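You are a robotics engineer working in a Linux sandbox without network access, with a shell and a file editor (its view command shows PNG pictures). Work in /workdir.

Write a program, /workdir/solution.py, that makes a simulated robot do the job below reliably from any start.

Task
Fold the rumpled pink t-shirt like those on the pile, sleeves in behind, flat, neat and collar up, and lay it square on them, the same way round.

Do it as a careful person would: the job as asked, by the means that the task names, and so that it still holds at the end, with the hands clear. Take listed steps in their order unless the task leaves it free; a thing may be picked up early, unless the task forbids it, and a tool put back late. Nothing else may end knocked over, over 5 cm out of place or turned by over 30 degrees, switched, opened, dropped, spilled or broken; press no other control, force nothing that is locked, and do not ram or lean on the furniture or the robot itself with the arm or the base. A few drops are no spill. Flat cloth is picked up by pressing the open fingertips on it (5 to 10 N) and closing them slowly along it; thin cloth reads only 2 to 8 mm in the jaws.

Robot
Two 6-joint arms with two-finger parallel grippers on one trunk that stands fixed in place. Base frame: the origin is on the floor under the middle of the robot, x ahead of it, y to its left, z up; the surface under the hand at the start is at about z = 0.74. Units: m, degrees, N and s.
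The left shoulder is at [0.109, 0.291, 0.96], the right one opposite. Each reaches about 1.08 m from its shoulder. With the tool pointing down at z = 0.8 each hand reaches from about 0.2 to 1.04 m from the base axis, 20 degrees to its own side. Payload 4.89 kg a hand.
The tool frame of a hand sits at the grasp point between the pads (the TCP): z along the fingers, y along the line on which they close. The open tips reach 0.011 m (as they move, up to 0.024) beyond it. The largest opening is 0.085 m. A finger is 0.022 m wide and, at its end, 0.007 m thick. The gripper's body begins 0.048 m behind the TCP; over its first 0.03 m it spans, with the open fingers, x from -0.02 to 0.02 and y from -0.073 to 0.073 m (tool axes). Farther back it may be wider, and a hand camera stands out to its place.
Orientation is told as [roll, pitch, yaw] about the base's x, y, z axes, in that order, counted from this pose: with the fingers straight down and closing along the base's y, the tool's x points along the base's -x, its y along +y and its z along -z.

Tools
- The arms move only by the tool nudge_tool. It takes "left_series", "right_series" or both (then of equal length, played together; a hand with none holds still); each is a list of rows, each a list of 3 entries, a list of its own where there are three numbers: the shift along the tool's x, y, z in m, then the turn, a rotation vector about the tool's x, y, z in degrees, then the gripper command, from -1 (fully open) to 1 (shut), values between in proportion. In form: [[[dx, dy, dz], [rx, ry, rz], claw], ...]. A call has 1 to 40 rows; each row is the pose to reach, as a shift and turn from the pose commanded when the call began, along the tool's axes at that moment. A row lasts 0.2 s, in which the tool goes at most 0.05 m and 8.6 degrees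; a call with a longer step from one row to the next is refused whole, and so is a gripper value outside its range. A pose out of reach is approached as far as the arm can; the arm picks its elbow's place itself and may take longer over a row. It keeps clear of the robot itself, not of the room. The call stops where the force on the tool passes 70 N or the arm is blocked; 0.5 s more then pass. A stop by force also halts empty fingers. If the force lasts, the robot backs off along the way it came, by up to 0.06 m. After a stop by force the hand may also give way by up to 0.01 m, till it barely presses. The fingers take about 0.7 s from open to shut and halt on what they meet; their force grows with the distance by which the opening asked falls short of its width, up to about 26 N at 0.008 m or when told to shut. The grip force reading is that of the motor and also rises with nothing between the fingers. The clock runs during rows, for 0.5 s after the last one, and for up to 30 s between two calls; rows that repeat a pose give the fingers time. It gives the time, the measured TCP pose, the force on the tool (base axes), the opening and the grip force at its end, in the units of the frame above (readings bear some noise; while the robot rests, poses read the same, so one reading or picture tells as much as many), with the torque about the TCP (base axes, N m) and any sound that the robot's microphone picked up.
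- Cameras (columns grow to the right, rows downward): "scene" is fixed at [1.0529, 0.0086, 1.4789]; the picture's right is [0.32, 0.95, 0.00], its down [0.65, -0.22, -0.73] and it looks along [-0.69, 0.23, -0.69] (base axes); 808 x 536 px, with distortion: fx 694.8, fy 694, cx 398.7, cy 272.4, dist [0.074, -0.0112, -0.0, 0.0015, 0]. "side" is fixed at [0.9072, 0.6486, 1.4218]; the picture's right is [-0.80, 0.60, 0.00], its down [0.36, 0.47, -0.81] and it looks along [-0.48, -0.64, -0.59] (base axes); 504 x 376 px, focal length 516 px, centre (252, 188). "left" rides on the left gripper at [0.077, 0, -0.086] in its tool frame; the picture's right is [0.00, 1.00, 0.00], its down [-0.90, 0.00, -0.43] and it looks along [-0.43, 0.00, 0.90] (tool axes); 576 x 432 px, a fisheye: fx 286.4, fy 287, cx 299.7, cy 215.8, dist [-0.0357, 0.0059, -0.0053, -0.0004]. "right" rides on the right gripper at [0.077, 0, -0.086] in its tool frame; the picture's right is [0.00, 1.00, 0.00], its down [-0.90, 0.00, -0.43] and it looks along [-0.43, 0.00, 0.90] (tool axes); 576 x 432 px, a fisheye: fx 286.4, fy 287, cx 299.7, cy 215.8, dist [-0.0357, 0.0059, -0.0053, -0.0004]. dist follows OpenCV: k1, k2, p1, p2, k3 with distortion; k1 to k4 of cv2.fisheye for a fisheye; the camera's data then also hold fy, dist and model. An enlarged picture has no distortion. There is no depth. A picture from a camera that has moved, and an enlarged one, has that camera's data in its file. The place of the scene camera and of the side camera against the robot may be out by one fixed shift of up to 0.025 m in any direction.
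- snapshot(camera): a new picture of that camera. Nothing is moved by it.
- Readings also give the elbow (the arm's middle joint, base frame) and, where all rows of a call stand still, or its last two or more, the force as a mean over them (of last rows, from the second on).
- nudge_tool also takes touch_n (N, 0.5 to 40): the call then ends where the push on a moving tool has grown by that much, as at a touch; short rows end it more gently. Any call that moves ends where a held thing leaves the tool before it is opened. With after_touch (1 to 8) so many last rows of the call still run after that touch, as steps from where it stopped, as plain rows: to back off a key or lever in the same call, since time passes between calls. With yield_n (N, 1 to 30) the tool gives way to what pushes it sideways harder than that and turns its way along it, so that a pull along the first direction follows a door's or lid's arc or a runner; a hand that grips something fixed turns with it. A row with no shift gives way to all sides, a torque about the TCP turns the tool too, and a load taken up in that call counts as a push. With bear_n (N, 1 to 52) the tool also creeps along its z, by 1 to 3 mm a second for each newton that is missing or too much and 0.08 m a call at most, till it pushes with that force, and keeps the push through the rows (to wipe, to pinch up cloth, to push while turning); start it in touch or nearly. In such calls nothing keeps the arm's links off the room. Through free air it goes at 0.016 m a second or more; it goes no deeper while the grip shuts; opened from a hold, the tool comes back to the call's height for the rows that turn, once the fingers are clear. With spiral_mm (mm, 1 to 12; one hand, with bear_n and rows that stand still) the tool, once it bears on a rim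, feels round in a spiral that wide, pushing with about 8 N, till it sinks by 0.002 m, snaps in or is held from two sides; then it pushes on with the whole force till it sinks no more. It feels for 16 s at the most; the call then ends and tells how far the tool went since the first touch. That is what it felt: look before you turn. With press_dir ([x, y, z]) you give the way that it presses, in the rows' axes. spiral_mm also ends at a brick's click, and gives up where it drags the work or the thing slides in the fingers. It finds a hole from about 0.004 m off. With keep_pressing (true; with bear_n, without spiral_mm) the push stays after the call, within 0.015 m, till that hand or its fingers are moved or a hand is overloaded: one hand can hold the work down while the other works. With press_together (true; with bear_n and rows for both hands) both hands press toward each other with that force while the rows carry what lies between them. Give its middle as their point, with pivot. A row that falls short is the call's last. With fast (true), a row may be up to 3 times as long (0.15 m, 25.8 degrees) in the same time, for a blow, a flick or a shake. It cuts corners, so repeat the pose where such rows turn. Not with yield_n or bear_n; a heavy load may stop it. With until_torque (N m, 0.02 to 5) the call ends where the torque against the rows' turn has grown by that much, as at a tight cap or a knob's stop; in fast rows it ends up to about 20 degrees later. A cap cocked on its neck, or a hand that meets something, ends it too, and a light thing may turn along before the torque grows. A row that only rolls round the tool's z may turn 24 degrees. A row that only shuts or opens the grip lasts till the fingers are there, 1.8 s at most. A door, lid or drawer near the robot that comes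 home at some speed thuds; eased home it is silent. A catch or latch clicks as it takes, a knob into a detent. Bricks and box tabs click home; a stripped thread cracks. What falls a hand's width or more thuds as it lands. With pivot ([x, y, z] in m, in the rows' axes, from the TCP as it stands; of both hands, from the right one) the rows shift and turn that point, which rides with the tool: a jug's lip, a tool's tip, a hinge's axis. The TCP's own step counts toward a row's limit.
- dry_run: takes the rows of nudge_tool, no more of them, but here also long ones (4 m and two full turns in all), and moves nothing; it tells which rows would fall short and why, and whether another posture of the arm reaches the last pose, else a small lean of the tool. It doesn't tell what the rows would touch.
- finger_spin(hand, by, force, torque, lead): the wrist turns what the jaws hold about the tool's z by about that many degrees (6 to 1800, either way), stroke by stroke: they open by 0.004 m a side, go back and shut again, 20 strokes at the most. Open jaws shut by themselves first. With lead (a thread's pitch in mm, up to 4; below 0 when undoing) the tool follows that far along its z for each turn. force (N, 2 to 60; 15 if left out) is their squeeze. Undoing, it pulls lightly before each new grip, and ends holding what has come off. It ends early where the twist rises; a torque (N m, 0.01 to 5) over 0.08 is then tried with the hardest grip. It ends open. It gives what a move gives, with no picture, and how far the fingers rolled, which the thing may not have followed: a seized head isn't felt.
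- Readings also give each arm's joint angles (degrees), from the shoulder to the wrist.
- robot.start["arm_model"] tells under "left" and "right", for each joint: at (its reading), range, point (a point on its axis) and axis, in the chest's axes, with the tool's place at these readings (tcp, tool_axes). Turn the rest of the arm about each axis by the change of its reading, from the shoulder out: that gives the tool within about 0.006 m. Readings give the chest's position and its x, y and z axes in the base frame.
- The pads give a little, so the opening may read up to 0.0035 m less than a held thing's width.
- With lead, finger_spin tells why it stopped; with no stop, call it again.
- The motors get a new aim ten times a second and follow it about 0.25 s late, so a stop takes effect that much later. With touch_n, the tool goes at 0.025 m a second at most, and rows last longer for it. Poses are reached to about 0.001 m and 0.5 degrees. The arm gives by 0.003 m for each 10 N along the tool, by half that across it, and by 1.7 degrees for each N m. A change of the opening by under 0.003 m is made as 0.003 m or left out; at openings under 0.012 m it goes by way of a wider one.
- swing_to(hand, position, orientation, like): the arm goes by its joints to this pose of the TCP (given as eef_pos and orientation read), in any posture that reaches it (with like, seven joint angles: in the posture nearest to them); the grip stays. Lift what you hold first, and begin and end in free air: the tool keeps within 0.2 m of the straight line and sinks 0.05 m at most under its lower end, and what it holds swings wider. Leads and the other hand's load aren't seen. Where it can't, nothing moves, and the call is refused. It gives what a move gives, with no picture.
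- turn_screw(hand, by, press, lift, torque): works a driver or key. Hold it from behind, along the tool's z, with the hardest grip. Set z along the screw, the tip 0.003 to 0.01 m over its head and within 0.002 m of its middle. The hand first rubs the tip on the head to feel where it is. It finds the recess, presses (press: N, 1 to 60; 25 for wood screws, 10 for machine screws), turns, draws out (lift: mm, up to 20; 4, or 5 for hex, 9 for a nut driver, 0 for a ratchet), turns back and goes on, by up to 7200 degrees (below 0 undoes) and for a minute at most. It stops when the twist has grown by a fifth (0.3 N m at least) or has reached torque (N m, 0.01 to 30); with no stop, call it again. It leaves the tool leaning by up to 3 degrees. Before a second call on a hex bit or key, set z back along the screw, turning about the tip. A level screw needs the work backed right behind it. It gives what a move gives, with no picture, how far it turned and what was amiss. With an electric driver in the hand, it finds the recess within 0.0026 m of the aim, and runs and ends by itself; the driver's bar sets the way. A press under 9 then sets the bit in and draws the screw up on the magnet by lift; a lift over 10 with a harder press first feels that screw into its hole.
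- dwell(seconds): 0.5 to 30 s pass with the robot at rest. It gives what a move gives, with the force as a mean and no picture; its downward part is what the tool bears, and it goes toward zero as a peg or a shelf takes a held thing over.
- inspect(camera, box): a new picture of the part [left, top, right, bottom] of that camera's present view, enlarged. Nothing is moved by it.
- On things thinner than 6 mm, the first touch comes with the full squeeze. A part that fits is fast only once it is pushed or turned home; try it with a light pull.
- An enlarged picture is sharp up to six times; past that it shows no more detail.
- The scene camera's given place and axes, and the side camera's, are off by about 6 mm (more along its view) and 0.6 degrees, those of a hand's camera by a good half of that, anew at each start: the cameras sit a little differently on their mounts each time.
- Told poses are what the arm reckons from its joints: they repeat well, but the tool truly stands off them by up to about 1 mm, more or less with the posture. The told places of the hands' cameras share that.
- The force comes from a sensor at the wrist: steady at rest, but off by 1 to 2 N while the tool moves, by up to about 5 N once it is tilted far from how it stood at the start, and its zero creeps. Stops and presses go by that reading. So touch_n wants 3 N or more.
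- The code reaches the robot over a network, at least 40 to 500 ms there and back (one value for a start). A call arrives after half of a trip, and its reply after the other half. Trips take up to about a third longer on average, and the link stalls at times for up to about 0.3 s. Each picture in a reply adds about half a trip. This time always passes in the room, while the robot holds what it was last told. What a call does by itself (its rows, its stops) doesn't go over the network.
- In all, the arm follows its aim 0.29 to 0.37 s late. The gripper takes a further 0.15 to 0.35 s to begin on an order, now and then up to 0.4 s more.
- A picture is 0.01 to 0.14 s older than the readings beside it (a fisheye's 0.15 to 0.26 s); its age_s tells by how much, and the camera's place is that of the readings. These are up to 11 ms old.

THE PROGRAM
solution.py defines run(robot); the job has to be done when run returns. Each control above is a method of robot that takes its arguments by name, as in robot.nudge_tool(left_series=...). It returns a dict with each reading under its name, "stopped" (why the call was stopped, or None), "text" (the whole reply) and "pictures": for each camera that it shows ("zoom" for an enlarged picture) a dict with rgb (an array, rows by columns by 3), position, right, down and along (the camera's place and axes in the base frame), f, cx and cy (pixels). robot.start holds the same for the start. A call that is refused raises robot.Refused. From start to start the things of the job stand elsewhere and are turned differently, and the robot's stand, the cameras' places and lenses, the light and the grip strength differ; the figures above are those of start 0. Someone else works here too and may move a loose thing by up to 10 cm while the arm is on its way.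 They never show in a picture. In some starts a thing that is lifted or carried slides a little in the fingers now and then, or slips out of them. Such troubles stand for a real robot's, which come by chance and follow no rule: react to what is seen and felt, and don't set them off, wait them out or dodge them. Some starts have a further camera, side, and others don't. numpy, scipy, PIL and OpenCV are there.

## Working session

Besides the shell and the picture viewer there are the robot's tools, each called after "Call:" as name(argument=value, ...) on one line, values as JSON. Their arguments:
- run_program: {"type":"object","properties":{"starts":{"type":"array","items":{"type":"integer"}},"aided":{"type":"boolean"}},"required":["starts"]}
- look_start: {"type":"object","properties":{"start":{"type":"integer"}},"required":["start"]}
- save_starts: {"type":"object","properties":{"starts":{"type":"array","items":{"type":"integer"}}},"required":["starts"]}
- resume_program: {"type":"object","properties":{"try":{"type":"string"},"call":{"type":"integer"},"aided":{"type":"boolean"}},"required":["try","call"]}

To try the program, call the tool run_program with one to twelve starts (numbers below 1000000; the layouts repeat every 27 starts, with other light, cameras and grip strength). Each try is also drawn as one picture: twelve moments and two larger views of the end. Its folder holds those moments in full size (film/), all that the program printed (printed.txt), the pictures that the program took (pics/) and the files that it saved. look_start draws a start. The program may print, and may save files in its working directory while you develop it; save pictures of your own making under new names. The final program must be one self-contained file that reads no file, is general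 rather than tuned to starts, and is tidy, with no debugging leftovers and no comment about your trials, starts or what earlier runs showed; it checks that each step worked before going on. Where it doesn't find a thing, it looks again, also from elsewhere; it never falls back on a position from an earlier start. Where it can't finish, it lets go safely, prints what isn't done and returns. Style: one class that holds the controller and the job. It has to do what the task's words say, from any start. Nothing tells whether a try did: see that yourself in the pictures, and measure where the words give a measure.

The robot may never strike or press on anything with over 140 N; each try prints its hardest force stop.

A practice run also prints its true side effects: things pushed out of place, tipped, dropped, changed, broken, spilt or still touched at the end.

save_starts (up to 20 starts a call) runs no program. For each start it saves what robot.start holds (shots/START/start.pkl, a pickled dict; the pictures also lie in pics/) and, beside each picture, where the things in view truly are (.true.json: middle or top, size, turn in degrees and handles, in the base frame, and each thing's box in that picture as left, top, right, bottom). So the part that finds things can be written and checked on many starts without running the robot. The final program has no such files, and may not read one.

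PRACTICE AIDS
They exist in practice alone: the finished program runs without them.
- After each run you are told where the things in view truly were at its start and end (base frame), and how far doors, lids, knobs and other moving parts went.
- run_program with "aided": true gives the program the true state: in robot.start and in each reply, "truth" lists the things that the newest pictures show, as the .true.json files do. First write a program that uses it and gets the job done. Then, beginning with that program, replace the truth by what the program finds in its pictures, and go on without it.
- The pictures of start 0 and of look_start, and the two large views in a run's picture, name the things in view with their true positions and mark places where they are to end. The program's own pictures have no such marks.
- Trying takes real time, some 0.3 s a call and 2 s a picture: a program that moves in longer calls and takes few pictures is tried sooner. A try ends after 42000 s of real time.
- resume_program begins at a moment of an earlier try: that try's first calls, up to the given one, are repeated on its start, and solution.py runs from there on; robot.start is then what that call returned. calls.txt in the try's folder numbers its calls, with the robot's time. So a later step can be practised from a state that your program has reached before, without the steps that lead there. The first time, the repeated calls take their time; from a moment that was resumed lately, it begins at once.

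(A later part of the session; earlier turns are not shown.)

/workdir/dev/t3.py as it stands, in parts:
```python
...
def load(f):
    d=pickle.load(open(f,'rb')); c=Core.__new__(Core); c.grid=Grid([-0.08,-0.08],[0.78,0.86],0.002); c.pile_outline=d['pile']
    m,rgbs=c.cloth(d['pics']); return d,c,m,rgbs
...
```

```bash
cd /workdir; cat dev/fake.py dev/fake2.py dev/reach.py dev/st.py dev/hi2.py dev/mont.py; ls runs; ls runs/005_start0; cat runs/005_start0/log.txt | cut -c1-260 | head -150
```

```text
"""Kinematic stand-in for the robot: catches code errors before a slow try."""
import pickle, numpy as np, copy, sys, os, importlib.util
from scipy.spatial.transform import Rotation as Ro
DOWN=np.diag([-1.,1,-1])
class Fake:
    class Refused(Exception): pass
    def __init__(s,n):
        s.start=pickle.load(open(f'/workdir/shots/{n}/start.pkl','rb')); s.st=copy.deepcopy(s.start); s.st['pictures']={}
    def nudge_tool(s,left_series=None,right_series=None,fast=False,**k):
        for h,rows in (('left',left_series),('right',right_series)):
            if not rows: continue
            assert len(rows)<=40
            p=np.zeros(3); r=Ro.identity()
            for d,rv,c in rows:
                q=Ro.from_rotvec(rv,degrees=True)
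                assert np.linalg.norm(np.array(d)-p)<=(0.15 if fast else 0.05),(d,p)
                assert np.degrees((r.inv()*q).magnitude())<=(25.8 if fast else 8.6)
                assert -1<=c<=1
                p=np.array(d); r=q
            R=Ro.from_euler('xyz',s.st[h+'_orientation'],degrees=True).as_matrix()@DOWN
            s.st[h+'_eef_pos']=(np.array(s.st[h+'_eef_pos'])+R@p).tolist()
            s.st[h+'_orientation']=Ro.from_matrix(R@r.as_matrix()@DOWN).as_euler('xyz',degrees=True).tolist()
            s.st[h+'_grip_width']=max(0.004,(1-c)/2*0.085); n=len(rows)
        s.st['clock']+=0.2*n+0.7
        return copy.deepcopy(s.st)
    def snapshot(s,camera): return dict(s.st,pictures={camera:s.start['pictures'][camera]})
    def inspect(s,camera,box): return dict(s.st,pictures={'zoom':s.start['pictures'][camera]})
    def dwell(s,seconds): return copy.deepcopy(s.st)
if __name__=='__main__':
    sp=importlib.util.spec_from_file_location('sol','/workdir/solution.py'); m=importlib.util.module_from_spec(sp); sp.loader.exec_module(m)
    os.makedirs('/tmp/fake',exist_ok=True); os.chdir('/tmp/fake')
    for n in sys.argv[1:]: m.run(Fake(int(n)))
"""Feeds drawn shirt states through the steps on the kinematic stand-in."""
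import sys,os,importlib.util,numpy as np,pickle
sys.path.insert(0,'/workdir/dev')
from fake import Fake
sp=importlib.util.spec_from_file_location('sol','/workdir/solution.py'); m=importlib.util.module_from_spec(sp); sp.loader.exec_module(m)
os.makedirs('/tmp/fake',exist_ok=True); os.chdir('/tmp/fake')
for n in map(int,sys.argv[1:]):
  for flip in (0,1):
    open('log.txt','a').write('=== %d %d\n'%(n,flip))
    e=m.Exp(Fake(n)); real=e.cloth; cnt=[0]
    def read_table(pics,e=e):
        for k in (n,0):
            try: return m.Core.read_table(e,pics)
            except Exception as x: print('rt',x); raise
    def cloth(pics,height=0.004,e=e):
        mask,rgbs=real(pics,height); g=e.grid
        def shirt(ring,sg): return g.fill(np.array([e.near+0.2125,e.mid])+sg*(ring-[0,0.2125])[:,::-1])
        if len(pics)==1: return shirt(np.array([[-.12,.18],[.12,.18],[.12,.26],[-.12,.26]]),1),rgbs
        cnt[0]+=1; sg=1 if flip else -1
        e.white=np.zeros(g.shape,bool)
        if cnt[0]==1: return shirt(np.array([[-.08,.1],[.08,.1],[.08,.26],[-.08,.26]]),1),rgbs
        if cnt[0]==2:
            mask=shirt(e.pattern.ring,-sg); e.white=mask; return mask,rgbs
        if cnt[0]==3: return shirt(e.pattern.ring,sg),rgbs
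        if cnt[0]<=6: return shirt(np.array([[-.09,0],[.09,0],[.09,.42],[-.09,.42]]),1),rgbs
        return shirt(np.array([[-.09,0.05],[.09,0.05],[.09,.28],[-.09,.28]]),1),rgbs
    e.cloth=cloth
    e.find_pile=lambda e=e:(e.pile,np.array([1.,0]))
    e.go(n,n+flip)
import json,glob,numpy as np,pickle
for n in range(27):
    T={}
    for f in glob.glob(f'shots/{n}/pics/*.true.json'):
        d=json.load(open(f))
        for t in (d if isinstance(d,list) else d.get('things',d)):
            if t['name']=='folded pink t-shirt' and t['centre'][2]>0.76: T['p']=t
            if t['name']=='pink t-shirt': T['h']=t
    if 'p' not in T: print(n,'-'); continue
    t=T['p']; c=np.array(t['centre'][:2]); a=np.radians(t['yaw']+90)
    ax=np.array([np.cos(a),np.sin(a)]); l=np.array([-ax[1],ax[0]])
    ch=np.array(pickle.load(open(f'shots/{n}/start.pkl','rb'))['chest position'])
    B=np.array([.06,-.42]); L=np.array([.06,.42])
    d=lambda s,w,B=B: np.linalg.norm(c+s*ax+w*l-B)
    print(n,c,round(np.degrees(a)),'right: nearR %.2f midR %.2f farR %.2f nearL %.2f | left far %.2f'%(d(-.1,-.075),d(0,-.075),d(.1,-.075),d(-.1,.075),d(.1,0,L)),ch)
import sys,glob,cv2,numpy as np
sys.path.insert(0,'/workdir/dev')
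from mont import mont
rows=[]
for d in sys.argv[2:]:
    row=[]
    for f in sorted(glob.glob(d+'/k*_state.jpg'))[1:]+sorted(glob.glob(d+'/k*_side.jpg'))+sorted(glob.glob(d+'/k*_packet.jpg')):
        z=f.replace('_state','_zplan')
        im=cv2.imread(z) if z!=f and glob.glob(z) else cv2.imread(f)[:,:470]
        im=im[40:,90:].copy()
        cv2.putText(im,f.split('_start')[-1][:-4],(2,20),0,.7,(0,255,255),2)
        row.append(im)
    rows.append(row)
mont(rows,'/workdir/pics/a.png',int(sys.argv[1]))
import sys,pickle,cv2,numpy as np
sys.path.insert(0,'/workdir/dev')
from core import *
from mont import mont
def top(f,cell=0.001,which=None,z=0.004,box=((-0.04,-0.03),(0.56,0.58))):
    d=pickle.load(open(f,'rb')); g=Grid(*box,cell)
    S=[sample(p,g.points(z)) for p in d['pics']]
    im=S[which or 0][0]
    im=im[::-1,::-1,::-1].copy(); cv2.putText(im,f.split('_start')[-1][:-4],(2,20),0,.7,(0,255,255),2)
    return im
if __name__=='__main__':
    n=int(sys.argv[1]); ims=[top(f) for f in sys.argv[2:]]
    mont([ims[i:i+n] for i in range(0,len(ims),n)],'/workdir/pics/a.png',600)
import sys,glob,cv2,numpy as np
def mont(rows,out,H=330):
    R=[]
    for files in rows:
        ims=[]
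        for f in files:
            im=cv2.imread(f) if isinstance(f,str) else f
            im=cv2.resize(im,(int(im.shape[1]*H/im.shape[0]),H),interpolation=cv2.INTER_AREA)
            if isinstance(f,str): cv2.putText(im,f.split('_start')[-1][-26:],(2,12),0,.42,(0,255,255))
            ims.append(im)
        if ims: R.append(np.hstack(ims))
    W=max(r.shape[1] for r in R)
    cv2.imwrite(out,np.vstack([np.pad(r,((0,0),(0,W-r.shape[1]),(0,0))) for r in R]))
if __name__=='__main__':
    H=int(sys.argv[1]); pat=sys.argv[2].split(',')
    mont([[f for p in pat for f in sorted(glob.glob(d+'/'+p))] for d in sys.argv[3:]],'/workdir/pics/a.png',H)
003_start0
004_start0
004_start2
004_start22
004_start25
004_start3
004_start5
005_start0
005_start1
005_start13
005_start14
005_start16
005_start2
005_start22
005_start25
005_start3
005_start4
005_start6
005_start9
006_start0
006_start2
007_start1
calls.txt
film
film.png
k00_calib.pkl
k01_calib.pkl
k02_calib.pkl
k03_state.jpg
k03_state.pkl
k04_tip.jpg
k04_tip.pkl
k05_tip.jpg
k05_tip.pkl
k06_state.jpg
k06_state.pkl
k06_zplan.jpg
k07_state.jpg
k07_state.pkl
k07_zplan.jpg
k08_state.jpg
k08_state.pkl
k08_zplan.jpg
k09_state.jpg
k09_state.pkl
k10_side.jpg
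k10_side.pkl
k11_side.jpg
k11_side.pkl
k12_packet.jpg
k12_packet.pkl
k13_pile.pkl
k14_carry.pkl
k15_pile.pkl
log.txt
pics
printed.txt
solution.py
variant 0 paired 0 collar 0 scoop 10 ideal 0.14
survey    t=3.0 real=6 | l [0.42, 0.32, 0.54] F[0.0, 0.0, -0.1] w0.0851 g0 | r [0.421, -0.239, 0.54] F[0.7, 0.1, 0.9] w0.0851 g0 
table [ 0.44  -0.184  0.74 ] 0.0 heap [0.121 0.335] pile [0.148 0.692] span 0.596
near 0.03 mid 0.245
calib     t=6.0 real=18 | l [0.16, 0.446, 0.361] F[-0.5, 0.3, -0.3] w0.0851 g0 | r [0.159, 0.045, 0.361] F[0.8, -0.1, 0.2] w0.0851 g0 
  keep 0 calib 0.21 [[0.093, 0.355, 0.001], [0.122, 0.406, 0.002], [0.091, 0.377, 0.023], [0.154, 0.321, 0.001], [0.175, 0.38, 0.002]]
calib     t=8.1 real=27 | l [0.009, 0.445, 0.32] F[-0.2, -0.1, -0.4] w0.0851 g0 | r [0.01, 0.046, 0.32] F[0.8, -0.6, 0.7] w0.0851 g0 
  keep 1 calib 0.21 [[0.093, 0.355, 0.001], [0.122, 0.406, 0.002], [0.091, 0.377, 0.023], [0.154, 0.321, 0.001], [0.175, 0.38, 0.002]]
calib     t=10.2 real=35 | l [0.13, 0.445, 0.42] F[-0.5, 0.5, -0.3] w0.0851 g0 | r [0.131, 0.045, 0.42] F[-0.6, 0.2, -0.6] w0.0851 g0 
  keep 2 calib 0.21 [[0.093, 0.355, 0.001], [0.122, 0.406, 0.002], [0.091, 0.377, 0.023], [0.154, 0.321, 0.001], [0.175, 0.38, 0.002]]
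feel      t=14.2 real=48 | l [0.282, 0.409, 0.04] F[-0.1, 0.1, 0.5] w0.0505 g0 | r [0.13, 0.046, 0.42] F[-0.2, 0.2, -0.1] w0.0851 g0 
feel      t=16.3 real=54 | l [0.281, 0.409, 0.021] F[-0.2, 0.5, 1.2] w0.0505 g1 | r [0.13, 0.045, 0.42] F[-0.7, 0.1, 0.0] w0.0851 g0 stopped in row 7 (left hand): the force on the tool changed by as much
level left 0.000297284014245381
feel      t=18.5 real=58 | l [0.13, 0.444, 0.419] F[-0.4, 0.6, -0.5] w0.0848 g0 | r [0.13, 0.046, 0.419] F[0.1, 0.2, 0.7] w0.0851 g0 
feel      t=21.1 real=64 | l [0.13, 0.444, 0.42] F[-0.3, -0.4, -0.6] w0.0851 g0 | r [0.212, 0.092, 0.041] F[0.3, 0.6, 0.8] w0.0502 g0 
feel      t=23.2 real=70 | l [0.13, 0.444, 0.42] F[-0.5, -0.4, -0.7] w0.0851 g0 | r [0.212, 0.091, 0.02] F[0.1, 0.4, 2.1] w0.0502 g0 stopped in row 8 (right hand): the force on the tool changed by as muc
level right -3.271598575466453e-05
feel      t=25.5 real=75 | l [0.13, 0.444, 0.42] F[-0.5, 0.1, 0.4] w0.0848 g0 | r [0.131, 0.046, 0.42] F[0.1, 0.1, 0.4] w0.0851 g0 
look      t=27.0 real=78 | l [0.294, 0.439, 0.458] F[-0.7, 0.2, -0.5] w0.0851 g0 | r [0.278, 0.049, 0.46] F[0.1, 0.0, -0.3] w0.0851 g0 
  keep 3 state 0.21 [[0.093, 0.355, 0.001], [0.122, 0.406, 0.002], [0.091, 0.377, 0.023], [0.154, 0.321, 0.001], [0.175, 0.38, 0.002]]
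fits [42.4, 33.4, 6.1] k 2 [-0.014, 0.421, 5.026, 4.774, 0.025, 3.204, -0.01] area 0.030 white 0.0005
pinch     t=33.7 real=221 | l [0.163, 0.427, 0.03] F[0.1, 0.0, 5.7] w0.0096 g22 | r [0.278, 0.049, 0.458] F[0.3, -0.1, 0.6] w0.0851 g0 
string    t=38.8 real=490 | l [0.209, 0.446, 0.137] F[-0.3, -0.3, 0.0] w0.0083 g24 | r [0.257, 0.071, 0.308] F[0.8, -0.3, 0.1] w0.0851 g0 
  keep 4 tip 0.24 [[0.138, 0.194, 0.005], [0.145, 0.381, 0.001], [0.198, 0.493, 0.066], [0.204, 0.315, 0.001], [0.191, 0.455, 0.077]]
length 0.2674415824063266
pinch     t=43.0 real=667 | l [0.21, 0.446, 0.137] F[-0.3, 0.4, -0.4] w0.0083 g24 | r [0.134, 0.212, 0.027] F[0.3, 0.4, 1.6] w0.0050 g8 
string    t=48.5 real=835 | l [0.256, 0.421, 0.308] F[-0.4, -0.3, -0.2] w0.0851 g0 | r [0.21, 0.047, 0.139] F[0.2, 0.1, -0.2] w0.0040 g26 
  keep 5 tip 0.34 [[0.191, 0.034, 0.116], [0.182, 0.165, 0.001], [0.265, 0.376, 0.001], [0.29, 0.227, 0.001], [0.195, 0.397, 0.028]]
length 0.36234375943294506
pinch     t=52.2 real=998 | l [0.162, 0.382, 0.028] F[-0.8, 0.4, 7.0] w0.0079 g12 | r [0.21, 0.047, 0.139] F[0.2, -1.2, 0.7] w0.0040 g26 
raise     t=55.4 real=1140 | l [0.33, 0.428, 0.427] F[-0.5, -0.4, -0.2] w0.0069 g22 | r [0.33, 0.059, 0.43] F[-0.4, -0.3, -0.5] w0.0040 g26 
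taut      t=57.6 real=1288 | l [0.33, 0.456, 0.426] F[-0.7, -1.2, -0.2] w0.0069 g22 | r [0.33, 0.032, 0.43] F[0.4, 0.7, 0.3] w0.0040 g26 stopped in row 4 (right hand): the force on the tool changed by as muc
gap 0.4121
lay       t=61.3 real=1652 | l [0.068, 0.451, 0.034] F[0.3, -0.7, 0.5] w0.0069 g22 | r [0.07, 0.036, 0.032] F[1.0, 0.8, 0.1] w0.0040 g26 
let go    t=64.2 real=1780 | l [0.037, 0.451, 0.104] F[-0.4, 0.6, 0.4] w0.0297 g0 | r [0.038, 0.036, 0.102] F[0.7, 0.1, -0.2] w0.0300 g0 
look      t=68.1 real=1788 | l [0.295, 0.438, 0.456] F[-0.4, 0.5, -0.5] w0.0851 g0 | r [0.279, 0.05, 0.459] F[-0.6, 0.0, 0.0] w0.0851 g0 
  keep 6 state 0.47 [[0.07, 0.018, 0.002], [0.323, 0.182, 0.011], [0.171, 0.437, 0.001], [0.258, 0.266, 0.018], [0.097, 0.457, 0.023]]
fits [31.6, 5.6, 4.3] k 1 [0.064, 0.261, 0.651, 2.548, 0.016] area 0.071 white 0.0006
plans [('top', np.float64(0.813), [[0.116, 0.382], [-0.078, 0.408]]), ('hem', np.float64(0.122), [[0.147, 0.0], [-0.147, 0.0]])]
pinch     t=75.3 real=1867 | l [0.303, 0.178, 0.026] F[-1.7, 0.4, 4.5] w0.0036 g26 | r [0.076, 0.024, 0.027] F[1.0, 1.1, 6.2] w0.0026 g26 
relay hem far True way -1 gap 0.22399999999999998
raise     t=78.3 real=1955 | l [0.327, 0.356, 0.533] F[-0.1, 0.3, -0.9] w0.0036 g26 | r [0.332, 0.134, 0.531] F[-0.8, 0.6, 0.1] w0.0026 g26 
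taut      t=80.8 real=2023 | l [0.328, 0.39, 0.535] F[0.3, -1.8, 0.1] w0.0036 g26 | r [0.332, 0.098, 0.531] F[-0.2, 1.9, -1.2] w0.0026 g26 stopped in row 5 (right hand): the force on the tool changed by as muc
gap 0.2803
lay       t=84.9 real=2133 | l [0.039, 0.386, 0.032] F[0.7, -1.2, 1.1] w0.0036 g25 | r [0.04, 0.104, 0.032] F[0.6, 2.0, 0.6] w0.0026 g26 
let go    t=87.8 real=2206 | l [0.007, 0.385, 0.102] F[-0.4, -0.4, 0.5] w0.0304 g0 | r [0.009, 0.105, 0.102] F[-0.4, -0.7, -0.2] w0.0297 g0 
look      t=91.6 real=2218 | l [0.296, 0.439, 0.456] F[-0.9, 0.0, 0.0] w0.0851 g0 | r [0.278, 0.048, 0.459] F[0.1, 0.0, 0.6] w0.0851 g0 
  keep 7 state 0.9 [[0.023, 0.111, 0.008], [0.014, 0.384, 0.017], [0.278, 0.467, 0.001], [0.355, 0.059, 0.007], [0.433, 0.299, 0.002]]
fits [10.0, 7.9, 7.8] k 1 [0.232, 0.267, 4.824, 3.275, 0.172] area 0.136 white 0.0004
plans [('top', np.float64(0.011), [[-0.142, 0.365], [0.142, 0.365]]), ('hem', np.float64(0.114), [[-0.147, 0.0], [0.147, 0.0]])]
pinch     t=99.3 real=2442 | l [0.358, 0.418, 0.026] F[-1.4, -1.6, 4.5] w0.0036 g26 | r [0.395, 0.136, 0.026] F[-0.2, -0.7, 4.4] w0.0023 g26 
relay top far True way 1 gap 0.21413333333333334
raise     t=102.8 real=2576 | l [0.109, 0.352, 0.472] F[-0.4, 0.6, -0.8] w0.0036 g26 | r [0.109, 0.138, 0.474] F[0.6, 0.0, 0.2] w0.0023 g26 
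taut      t=105.4 real=2645 | l [0.11, 0.396, 0.472] F[-0.5, -2.3, -0.6] w0.0036 g26 | r [0.11, 0.094, 0.473] F[0.6, 2.6, 0.0] w0.0023 g26 
gap 0.29029999999999995
lay       t=109.3 real=2762 | l [0.385, 0.391, 0.032] F[-0.5, -0.9, -1.4] w0.0036 g25 | r [0.385, 0.097, 0.033] F[0.1, 0.9, -0.8] w0.0023 g25 
let go    t=111.3 real=2805 | l [0.407, 0.391, 0.037] F[-1.3, 0.2, -0.8] w0.0297 g0 | r [0.4, 0.097, 0.036] F[0.4, -0.3, -0.3] w0.0304 g0 
   SHORT 0.069 ['left hand out of reach, approached as far as the arm can: row 5 (row 5: joint 3 at its end (1 is at the shoulder); short by 0.004 m and 0.0 degrees)', 'right hand out of reach, approached as far as the arm can: row 5 (row 5: joint 3 at its end
look      t=113.1 real=2812 | l [0.404, 0.392, 0.071] F[-0.6, -0.1, -0.6] w0.0851 g0 | r [0.399, 0.096, 0.071] F[0.8, 0.1, -0.4] w0.0848 g0 
   SHORT 0.409 ['left hand out of reach, approached as far as the arm can: row 1 (row 1: joint 3 at its end (1 is at the shoulder); short by 0.046 m and 0.0 degrees)', 'right hand out of reach, approached as far as the arm can: row 1 (row 1: joint 3 at its end
  keep 8 state 0.93 [[0.011, 0.122, 0.006], [0.024, 0.422, 0.008], [0.316, 0.462, 0.001], [0.33, 0.032, 0.013], [0.435, 0.263, 0.002]]
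fits [11.2, 9.7, 7.9] k 2 [0.239, 0.257, 4.716, 3.292, 0.179, 3.252, 0.184] area 0.137 white 0.0086
plans [('top', np.float64(0.006), [[-0.142, 0.365], [0.142, 0.365]]), ('hem', np.float64(0.118), [[-0.147, 0.0], [0.131, 0.0]])]
pinch     t=117.1 real=2826 | l [0.403, 0.393, 0.09] F[0.0, -0.2, -0.7] w0.0851 g0 | r [0.397, 0.096, 0.09] F[0.9, -0.1, 0.0] w0.0848 g0 
   SHORT 0.069 ['left hand out of reach, approached as far as the arm can: row 1 (row 1: joint 3 at its end (1 is at the shoulder); short by 0.01 m and 0.0 degrees)', 'right hand out of reach, approached as far as the arm can: row 1 (row 1: joint 3 at its end 
FAILED
drop      t=118.3 real=2829 | l [0.403, 0.393, 0.09] F[-0.4, -0.3, -1.0] w0.0851 g0 | r [0.397, 0.096, 0.09] F[1.0, 0.2, -0.3] w0.0848 g0 
look      t=121.3 real=2837 | l [0.295, 0.439, 0.456] F[-0.7, 0.4, -0.5] w0.0851 g0 | r [0.28, 0.048, 0.457] F[-0.1, 0.1, 0.0] w0.0848 g0 
  keep 9 state 0.93 [[0.011, 0.122, 0.006], [0.024, 0.422, 0.008], [0.316, 0.462, 0.001], [0.33, 0.032, 0.013], [0.435, 0.263, 0.002]]
fits [10.6, 9.3, 8.1] k 0 [0.232, 0.254, 4.681] area 0.141 white 0.0014
side 1 corner [ 0.16  -0.003] edge 0.157 cuff [0.189 0.259]
side -1 corner [0.157 0.007] edge 0.160 cuff [0.171 0.229]
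pinch     t=127.7 real=2970 | l [0.251, 0.418, 0.028] F[0.5, -2.2, 6.6] w0.0026 g5 | r [0.27, 0.069, 0.026] F[0.4, 0.3, 5.5] w0.0026 g26 
side      t=132.0 real=3241 | l [0.251, 0.418, 0.028] F[0.4, -1.6, 6.5] w0.0026 g5 | r [0.286, 0.246, 0.033] F[1.2, -1.5, 0.8] w0.0026 g25 
let go    t=134.1 real=3328 | l [0.251, 0.419, 0.028] F[0.9, -1.6, 6.6] w0.0026 g5 | r [0.287, 0.265, 0.104] F[1.0, -0.2, -0.4] w0.0248 g0 
aside     t=136.4 real=3413 | l [0.251, 0.419, 0.028] F[0.3, -0.4, 7.2] w0.0026 g5 | r [0.249, 0.016, 0.152] F[0.3, -0.1, 0.7] w0.0248 g0 
side      t=139.2 real=3579 | l [0.257, 0.278, 0.031] F[-0.6, 0.6, 1.5] w0.0026 g4 | r [0.249, 0.017, 0.152] F[1.1, 0.3, 0.7] w0.0248 g0 
let go    t=142.1 real=3706 | l [0.255, 0.259, 0.101] F[-0.3, 0.1, -0.1] w0.0248 g0 | r [0.249, 0.017, 0.152] F[-0.3, -0.2, 1.3] w0.0248 g0 
look      t=146.0 real=3715 | l [0.296, 0.439, 0.457] F[0.2, -0.1, -0.6] w0.0851 g0 | r [0.279, 0.048, 0.459] F[0.7, -0.6, -0.1] w0.0851 g0 
  keep 10 side 0.62 [[0.014, 0.153, 0.008], [0.087, 0.415, 0.005], [0.271, 0.395, 0.01], [0.345, 0.262, 0.02], [0.423, 0.262, 0.002]]
pinch     t=151.6 real=3770 | l [0.042, 0.417, 0.026] F[0.0, 0.9, -0.1] w0.0000 g21 | r [0.025, 0.106, 0.024] F[-0.1, -0.6, 0.0] w0.0000 g19 
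side      t=153.6 real=3792 | l [0.042, 0.417, 0.026] F[-0.5, 0.5, 0.5] w0.0000 g21 | r [0.023, 0.224, 0.032] F[1.0, -0.4, 0.4] w0.0000 g19 
let go    t=155.8 real=3846 | l [0.042, 0.417, 0.026] F[0.0, 0.0, 0.1] w0.0000 g21 | r [0.023, 0.243, 0.102] F[1.1, -0.8, 0.8] w0.0248 g0 
aside     t=157.3 real=3852 | l [0.042, 0.417, 0.026] F[0.6, 0.4, -0.2] w0.0000 g21 | r [-0.015, -0.007, 0.152] F[0.3, 0.1, 0.6] w0.0248 g0 
side      t=159.4 real=3874 | l [0.036, 0.294, 0.033] F[-0.9, -0.1, 0.7] w0.0000 g22 | r [-0.015, -0.006, 0.152] F[1.0, -0.6, 0.7] w0.0248 g0 
let go    t=161.4 real=3926 | l [0.035, 0.275, 0.102] F[-0.3, -0.2, 0.2] w0.0248 g0 | r [-0.015, -0.006, 0.152] F[0.1, 0.3, 1.2] w0.0248 g0 
look      t=164.6 real=3935 | l [0.296, 0.438, 0.458] F[-0.5, 0.4, 0.3] w0.0851 g0 | r [0.278, 0.048, 0.461] F[0.3, -1.1, 0.2] w0.0851 g0 
  keep 11 side 0.62 [[0.014, 0.153, 0.008], [0.087, 0.415, 0.005], [0.271, 0.395, 0.01], [0.345, 0.262, 0.02], [0.423, 0.262, 0.002]]
strip length 0.431 width 0.281 collar near False
pinch     t=169.9 real=4050 | l [0.043, 0.344, 0.028] F[0.2, 0.5, 0.3] w0.0026 g26 | r [0.008, 0.2, 0.029] F[0.3, 0.6, 2.6] w0.0020 g26 
half      t=174.1 real=4289 | l [0.238, 0.34, 0.041] F[-0.7, -0.3, -0.1] w0.0026 g26 | r [0.265, 0.195, 0.04] F[-0.9, -0.4, 0.7] w0.0020 g26 
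let go    t=176.2 real=4401 | l [0.264, 0.339, 0.111] F[-0.1, 0.3, -0.6] w0.0297 g0 | r [0.291, 0.193, 0.111] F[-0.5, 0.0, 0.2] w0.0300 g0 
look      t=179.1 real=4412 | l [0.295, 0.44, 0.457] F[-0.7, 0.0, -0.1] w0.0851 g0 | r [0.278, 0.048, 0.459] F[0.5, -0.2, 1.1] w0.0851 g0 
  keep 12 packet 0.39 [[0.256, 0.177, 0.016], [0.197, 0.343, 0.035], [0.205, 0.405, 0.01], [0.251, 0.248, 0.009], [0.325, 0.236, 0.002]]
packet 0.256 x 0.270
pile      t=181.5 real=4420 | l [0.17, 0.675, 0.31] F[0.0, 0.3, -0.2] w0.0851 g0 | r [0.278, 0.049, 0.458] F[0.3, -1.1, 0.1] w0.0851 g0 
  keep 13 pile 0.39 [[0.256, 0.177, 0.016], [0.197, 0.343, 0.035], [0.205, 0.405, 0.01], [0.251, 0.248, 0.009], [0.325, 0.236, 0.002]]
pile 0.15322397649288177 0.696681022644043 0.21109414100646973 0.18055734038352966 2.7263150215148926
          t=183.0 real=4425 | l [0.17, 0.674, 0.31] F[0.1, -0.1, 0.5] w0.0851 g0 | r [0.13, 0.0, 0.4] F[0.1, -0.2, 0.2] w0.0851 g0 
pinch     t=187.7 real=4512 | l [0.093, 0.278, 0.029] F[0.4, -1.2, 2.4] w0.0040 g26 | r [0.13, 0.0, 0.399] F[0.4, 0.1, 0.1] w0.0851 g0 
carry     t=191.8 real=4720 | l [0.281, 0.703, 0.308] F[-0.2, 0.0, -0.2] w0.0036 g26 | r [0.13, 0.0, 0.399] F[0.3, -1.1, 1.0] w0.0851 g0 
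  keep 14 carry 0.14 [[0.305, 0.75, 0.071], [0.267, 0.639, 0.103], [0.35, 0.695, 0.043], [0.258, 0.769, 0.043], [0.276, 0.666, 0.039]]
place     t=195.4 real=4952 | l [0.045, 0.692, 0.078] F[1.0, -0.3, 1.1] w0.0036 g26 | r [0.13, 0.0, 0.399] F[-0.1, -1.4, 0.6] w0.0851 g0 
let go    t=197.4 real=5020 | l [0.018, 0.691, 0.147] F[-0.1, -0.2, 0.5] w0.0409 g0 | r [0.13, -0.0, 0.399] F[1.0, -0.8, 0.1] w0.0851 g0 
          t=199.5 real=5026 | l [0.02, 0.691, 0.347] F[0.0, 0.4, 0.4] w0.0409 g0 | r [0.13, 0.0, 0.399] F[0.6, -0.8, 0.5] w0.0851 g0 
pile      t=202.2 real=5034 | l [0.169, 0.673, 0.309] F[-0.1, 0.1, -0.3] w0.0851 g0 | r [0.13, 0.0, 0.399] F[0.7, -1.1, 0.1] w0.0851 g0 
  keep 15 pile 0.31 [[0.242, 0.788, 0.048], [0.199, 0.635, 0.06], [0.304, 0.676, 0.048], [0.257, 0.793, 0.001], [0.269, 0.667, 0.044]]
pile 0.17721489071846008 0.7051017880439758 0.26817232370376587 0.2127113789319992 25.346181869506836
```

View /workdir/start0/pics/000_scene.png

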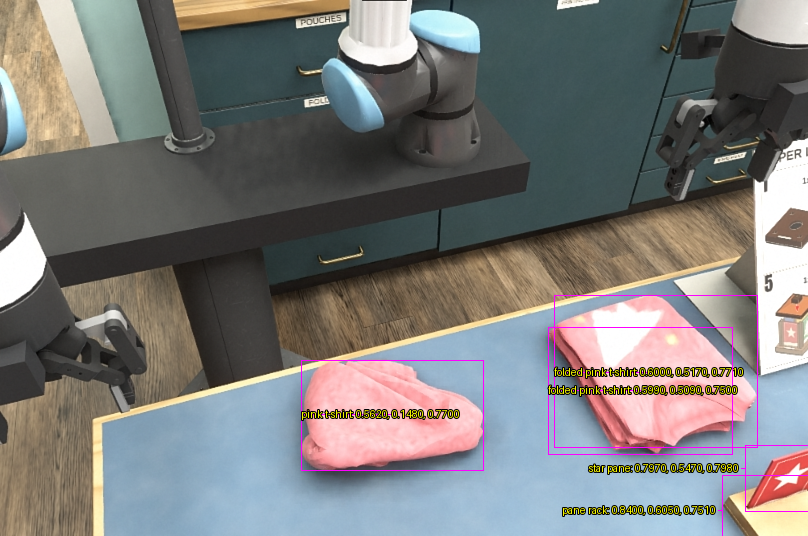

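```bash
cd /workdir; python3 dev/st.py 230 runs/005_start{0,1,2,3,4,6}; cp pics/a.png pics/b.png; python3 dev/st.py 230 runs/005_start{9,13,14,16,22,25}; python3 -c "
import json
d=json.load(open('shots/0/pics/000_scene.true.json'))
print(json.dumps(d)[:3000])"; python3 - <<'E'
import pickle
s=pickle.load(open('/workdir/shots/0/start.pkl','rb'))
print(s.keys()); print(s['arm_model']['left'])
for k,v in s['pictures'].items(): print(k,{a:b for a,b in v.items() if a!='rgb'})
E
```

```text
{"time_s": 0.0, "things": [{"name": "pink t-shirt", "centre": [0.562, 0.148, 0.77], "corners": [[0.633, 0.255, 0.758], [0.474, 0.213, 0.742], [0.478, 0.095, 0.775], [0.618, 0.065, 0.789]], "top_z": 0.818, "own_corners": [[0.533, 0.171, 0.741], [0.562, 0.222, 0.742], [0.531, 0.193, 0.763], [0.594, 0.137, 0.741]], "lies_open": 0.21, "neck": [0.615, 0.196, 0.742], "box": [301, 360, 483, 470]}, {"name": "folded pink t-shirt", "centre": [0.6, 0.517, 0.771], "size": [0.189, 0.229, 0.021], "yaw": -88.0, "tilt": 0, "foot_top_z": [0.761, 0.782], "box": [554, 295, 757, 447]}, {"name": "folded pink t-shirt", "centre": [0.599, 0.509, 0.75], "size": [0.189, 0.229, 0.021], "yaw": -91.0, "tilt": 0, "foot_top_z": [0.738, 0.762], "box": [548, 327, 732, 454]}, {"name": "star pane", "centre": [0.797, 0.547, 0.798], "size": [0.079, 0.002, 0.104], "yaw": 90.0, "tilt": 3, "foot_top_z": [0.746, 0.85], "box": [745, 445, 817, 511]}, {"name": "house pane", "centre": [0.797, 0.663, 0.798], "size": [0.079, 0.002, 0.104], "yaw": 90.0, "tilt": 3, "foot_top_z": [0.746, 0.85]}, {"name": "moon pane", "centre": [0.883, 0.547, 0.798], "size": [0.079, 0.002, 0.104], "yaw": 90.0, "tilt": 3, "foot_top_z": [0.746, 0.85]}, {"name": "pane rack", "centre": [0.84, 0.605, 0.751], "size": [0.216, 0.116, 0.022], "yaw": 90.0, "tilt":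 0, "foot_top_z": [0.74, 0.762], "box": [722, 475, 818, 551]}, {"name": "tree pane", "centre": [0.883, 0.663, 0.798], "size": [0.079, 0.002, 0.104], "yaw": 90.0, "tilt": 3, "foot_top_z": [0.746, 0.85]}]}
dict_keys(['stopped', 'text', 'clock', 'left_eef_pos', 'left_orientation', 'left_force', 'left_torque', 'left_grip_width', 'left_grasp_force', 'left_joint angles', 'left_elbow', 'right_eef_pos', 'right_orientation', 'right_force', 'right_torque', 'right_grip_width', 'right_grasp_force', 'right_joint angles', 'right_elbow', 'chest position', 'chest axes', 'pictures', 'arm_model'])
{'at': [-21.04, 7.37, 0.0, 90.01, 97.43, 90.01, -20.96], 'range': [[-170.0, 170.0], [-95.0, 112.0], [0.0, 0.0], [2.0, 164.0], [-66.0, 273.0], [-170.0, 170.0], [-175.0, 175.0]], 'point': [[0.06, 0.42, 0.0], [0.1095, 0.2912, 0.0], [0.1095, 0.2912, 0.0], [0.1134, 0.433, 0.4215], [0.4763, 0.5726, 0.3711], [0.5219, 0.4541, 0.3711], [0.6152, 0.49, 0.2711]], 'axis': [[0.0, 0.0, -1.0], [-0.359, 0.9333, 0.0], [0.0, 0.0, 0.0], [-0.359, 0.9333, 0.0], [0.359, -0.9333, 0.0], [0.9333, 0.359, 0.0007], [-0.0006, -0.0005, 1.0]], 'slides': [False, False, False, False, False, False, False], 'tcp': [0.6153, 0.4901, 0.1291], 'tool_axes': [[-1.0, -0.0014, -0.0006], [-0.0014, 1.0, 0.0005], [0.0006, 0.0005, -1.0]]}
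scene {'position': array([1.0529, 0.0086, 1.4789]), 'right': array([0.3156, 0.9489, 0.    ]), 'down': array([ 0.652 , -0.2168, -0.7266]), 'along': array([-0.6894,  0.2293, -0.6871]), 'f': 694.8, 'cx': 398.7, 'cy': 272.4, 'fy': 694.0, 'dist': array([ 0.074 , -0.0112, -0.    ,  0.0015,  0.    ]), 'model': 'radial', 'age_s': 0.043}
right {'position': array([ 0.5703, -0.136 ,  1.108 ]), 'right': array([-1.e-04,  1.e+00,  4.e-04]), 'down': array([ 9.036e-01, -1.000e-04,  4.284e-01]), 'along': array([ 4.284e-01,  3.000e-04, -9.036e-01]), 'f': 286.4, 'cx': 299.7, 'cy': 215.8, 'fy': 287.0, 'dist': array([-0.0357,  0.0059, -0.0053, -0.0004]), 'model': 'fisheye', 'age_s': 0.194}
left {'position': array([0.5382, 0.4893, 1.1754]), 'right': array([-1.8e-03,  1.0e+00,  8.0e-04]), 'down': array([0.9031, 0.0013, 0.4293]), 'along': array([ 0.4293,  0.0015, -0.9031]), 'f': 286.4, 'cx': 299.7, 'cy': 215.8, 'fy': 287.0, 'dist': array([-0.0357,  0.0059, -0.0053, -0.0004]), 'model': 'fisheye', 'age_s': 0.18}
side {'position': array([0.9072, 0.6486, 1.4218]), 'right': array([-0.7995,  0.6007,  0.    ]), 'down': array([ 0.3559,  0.4736, -0.8056]), 'along': array([-0.4839, -0.6441, -0.5924]), 'f': 516.5, 'cx': 252.0, 'cy': 188.0, 'age_s': 0.028}
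```

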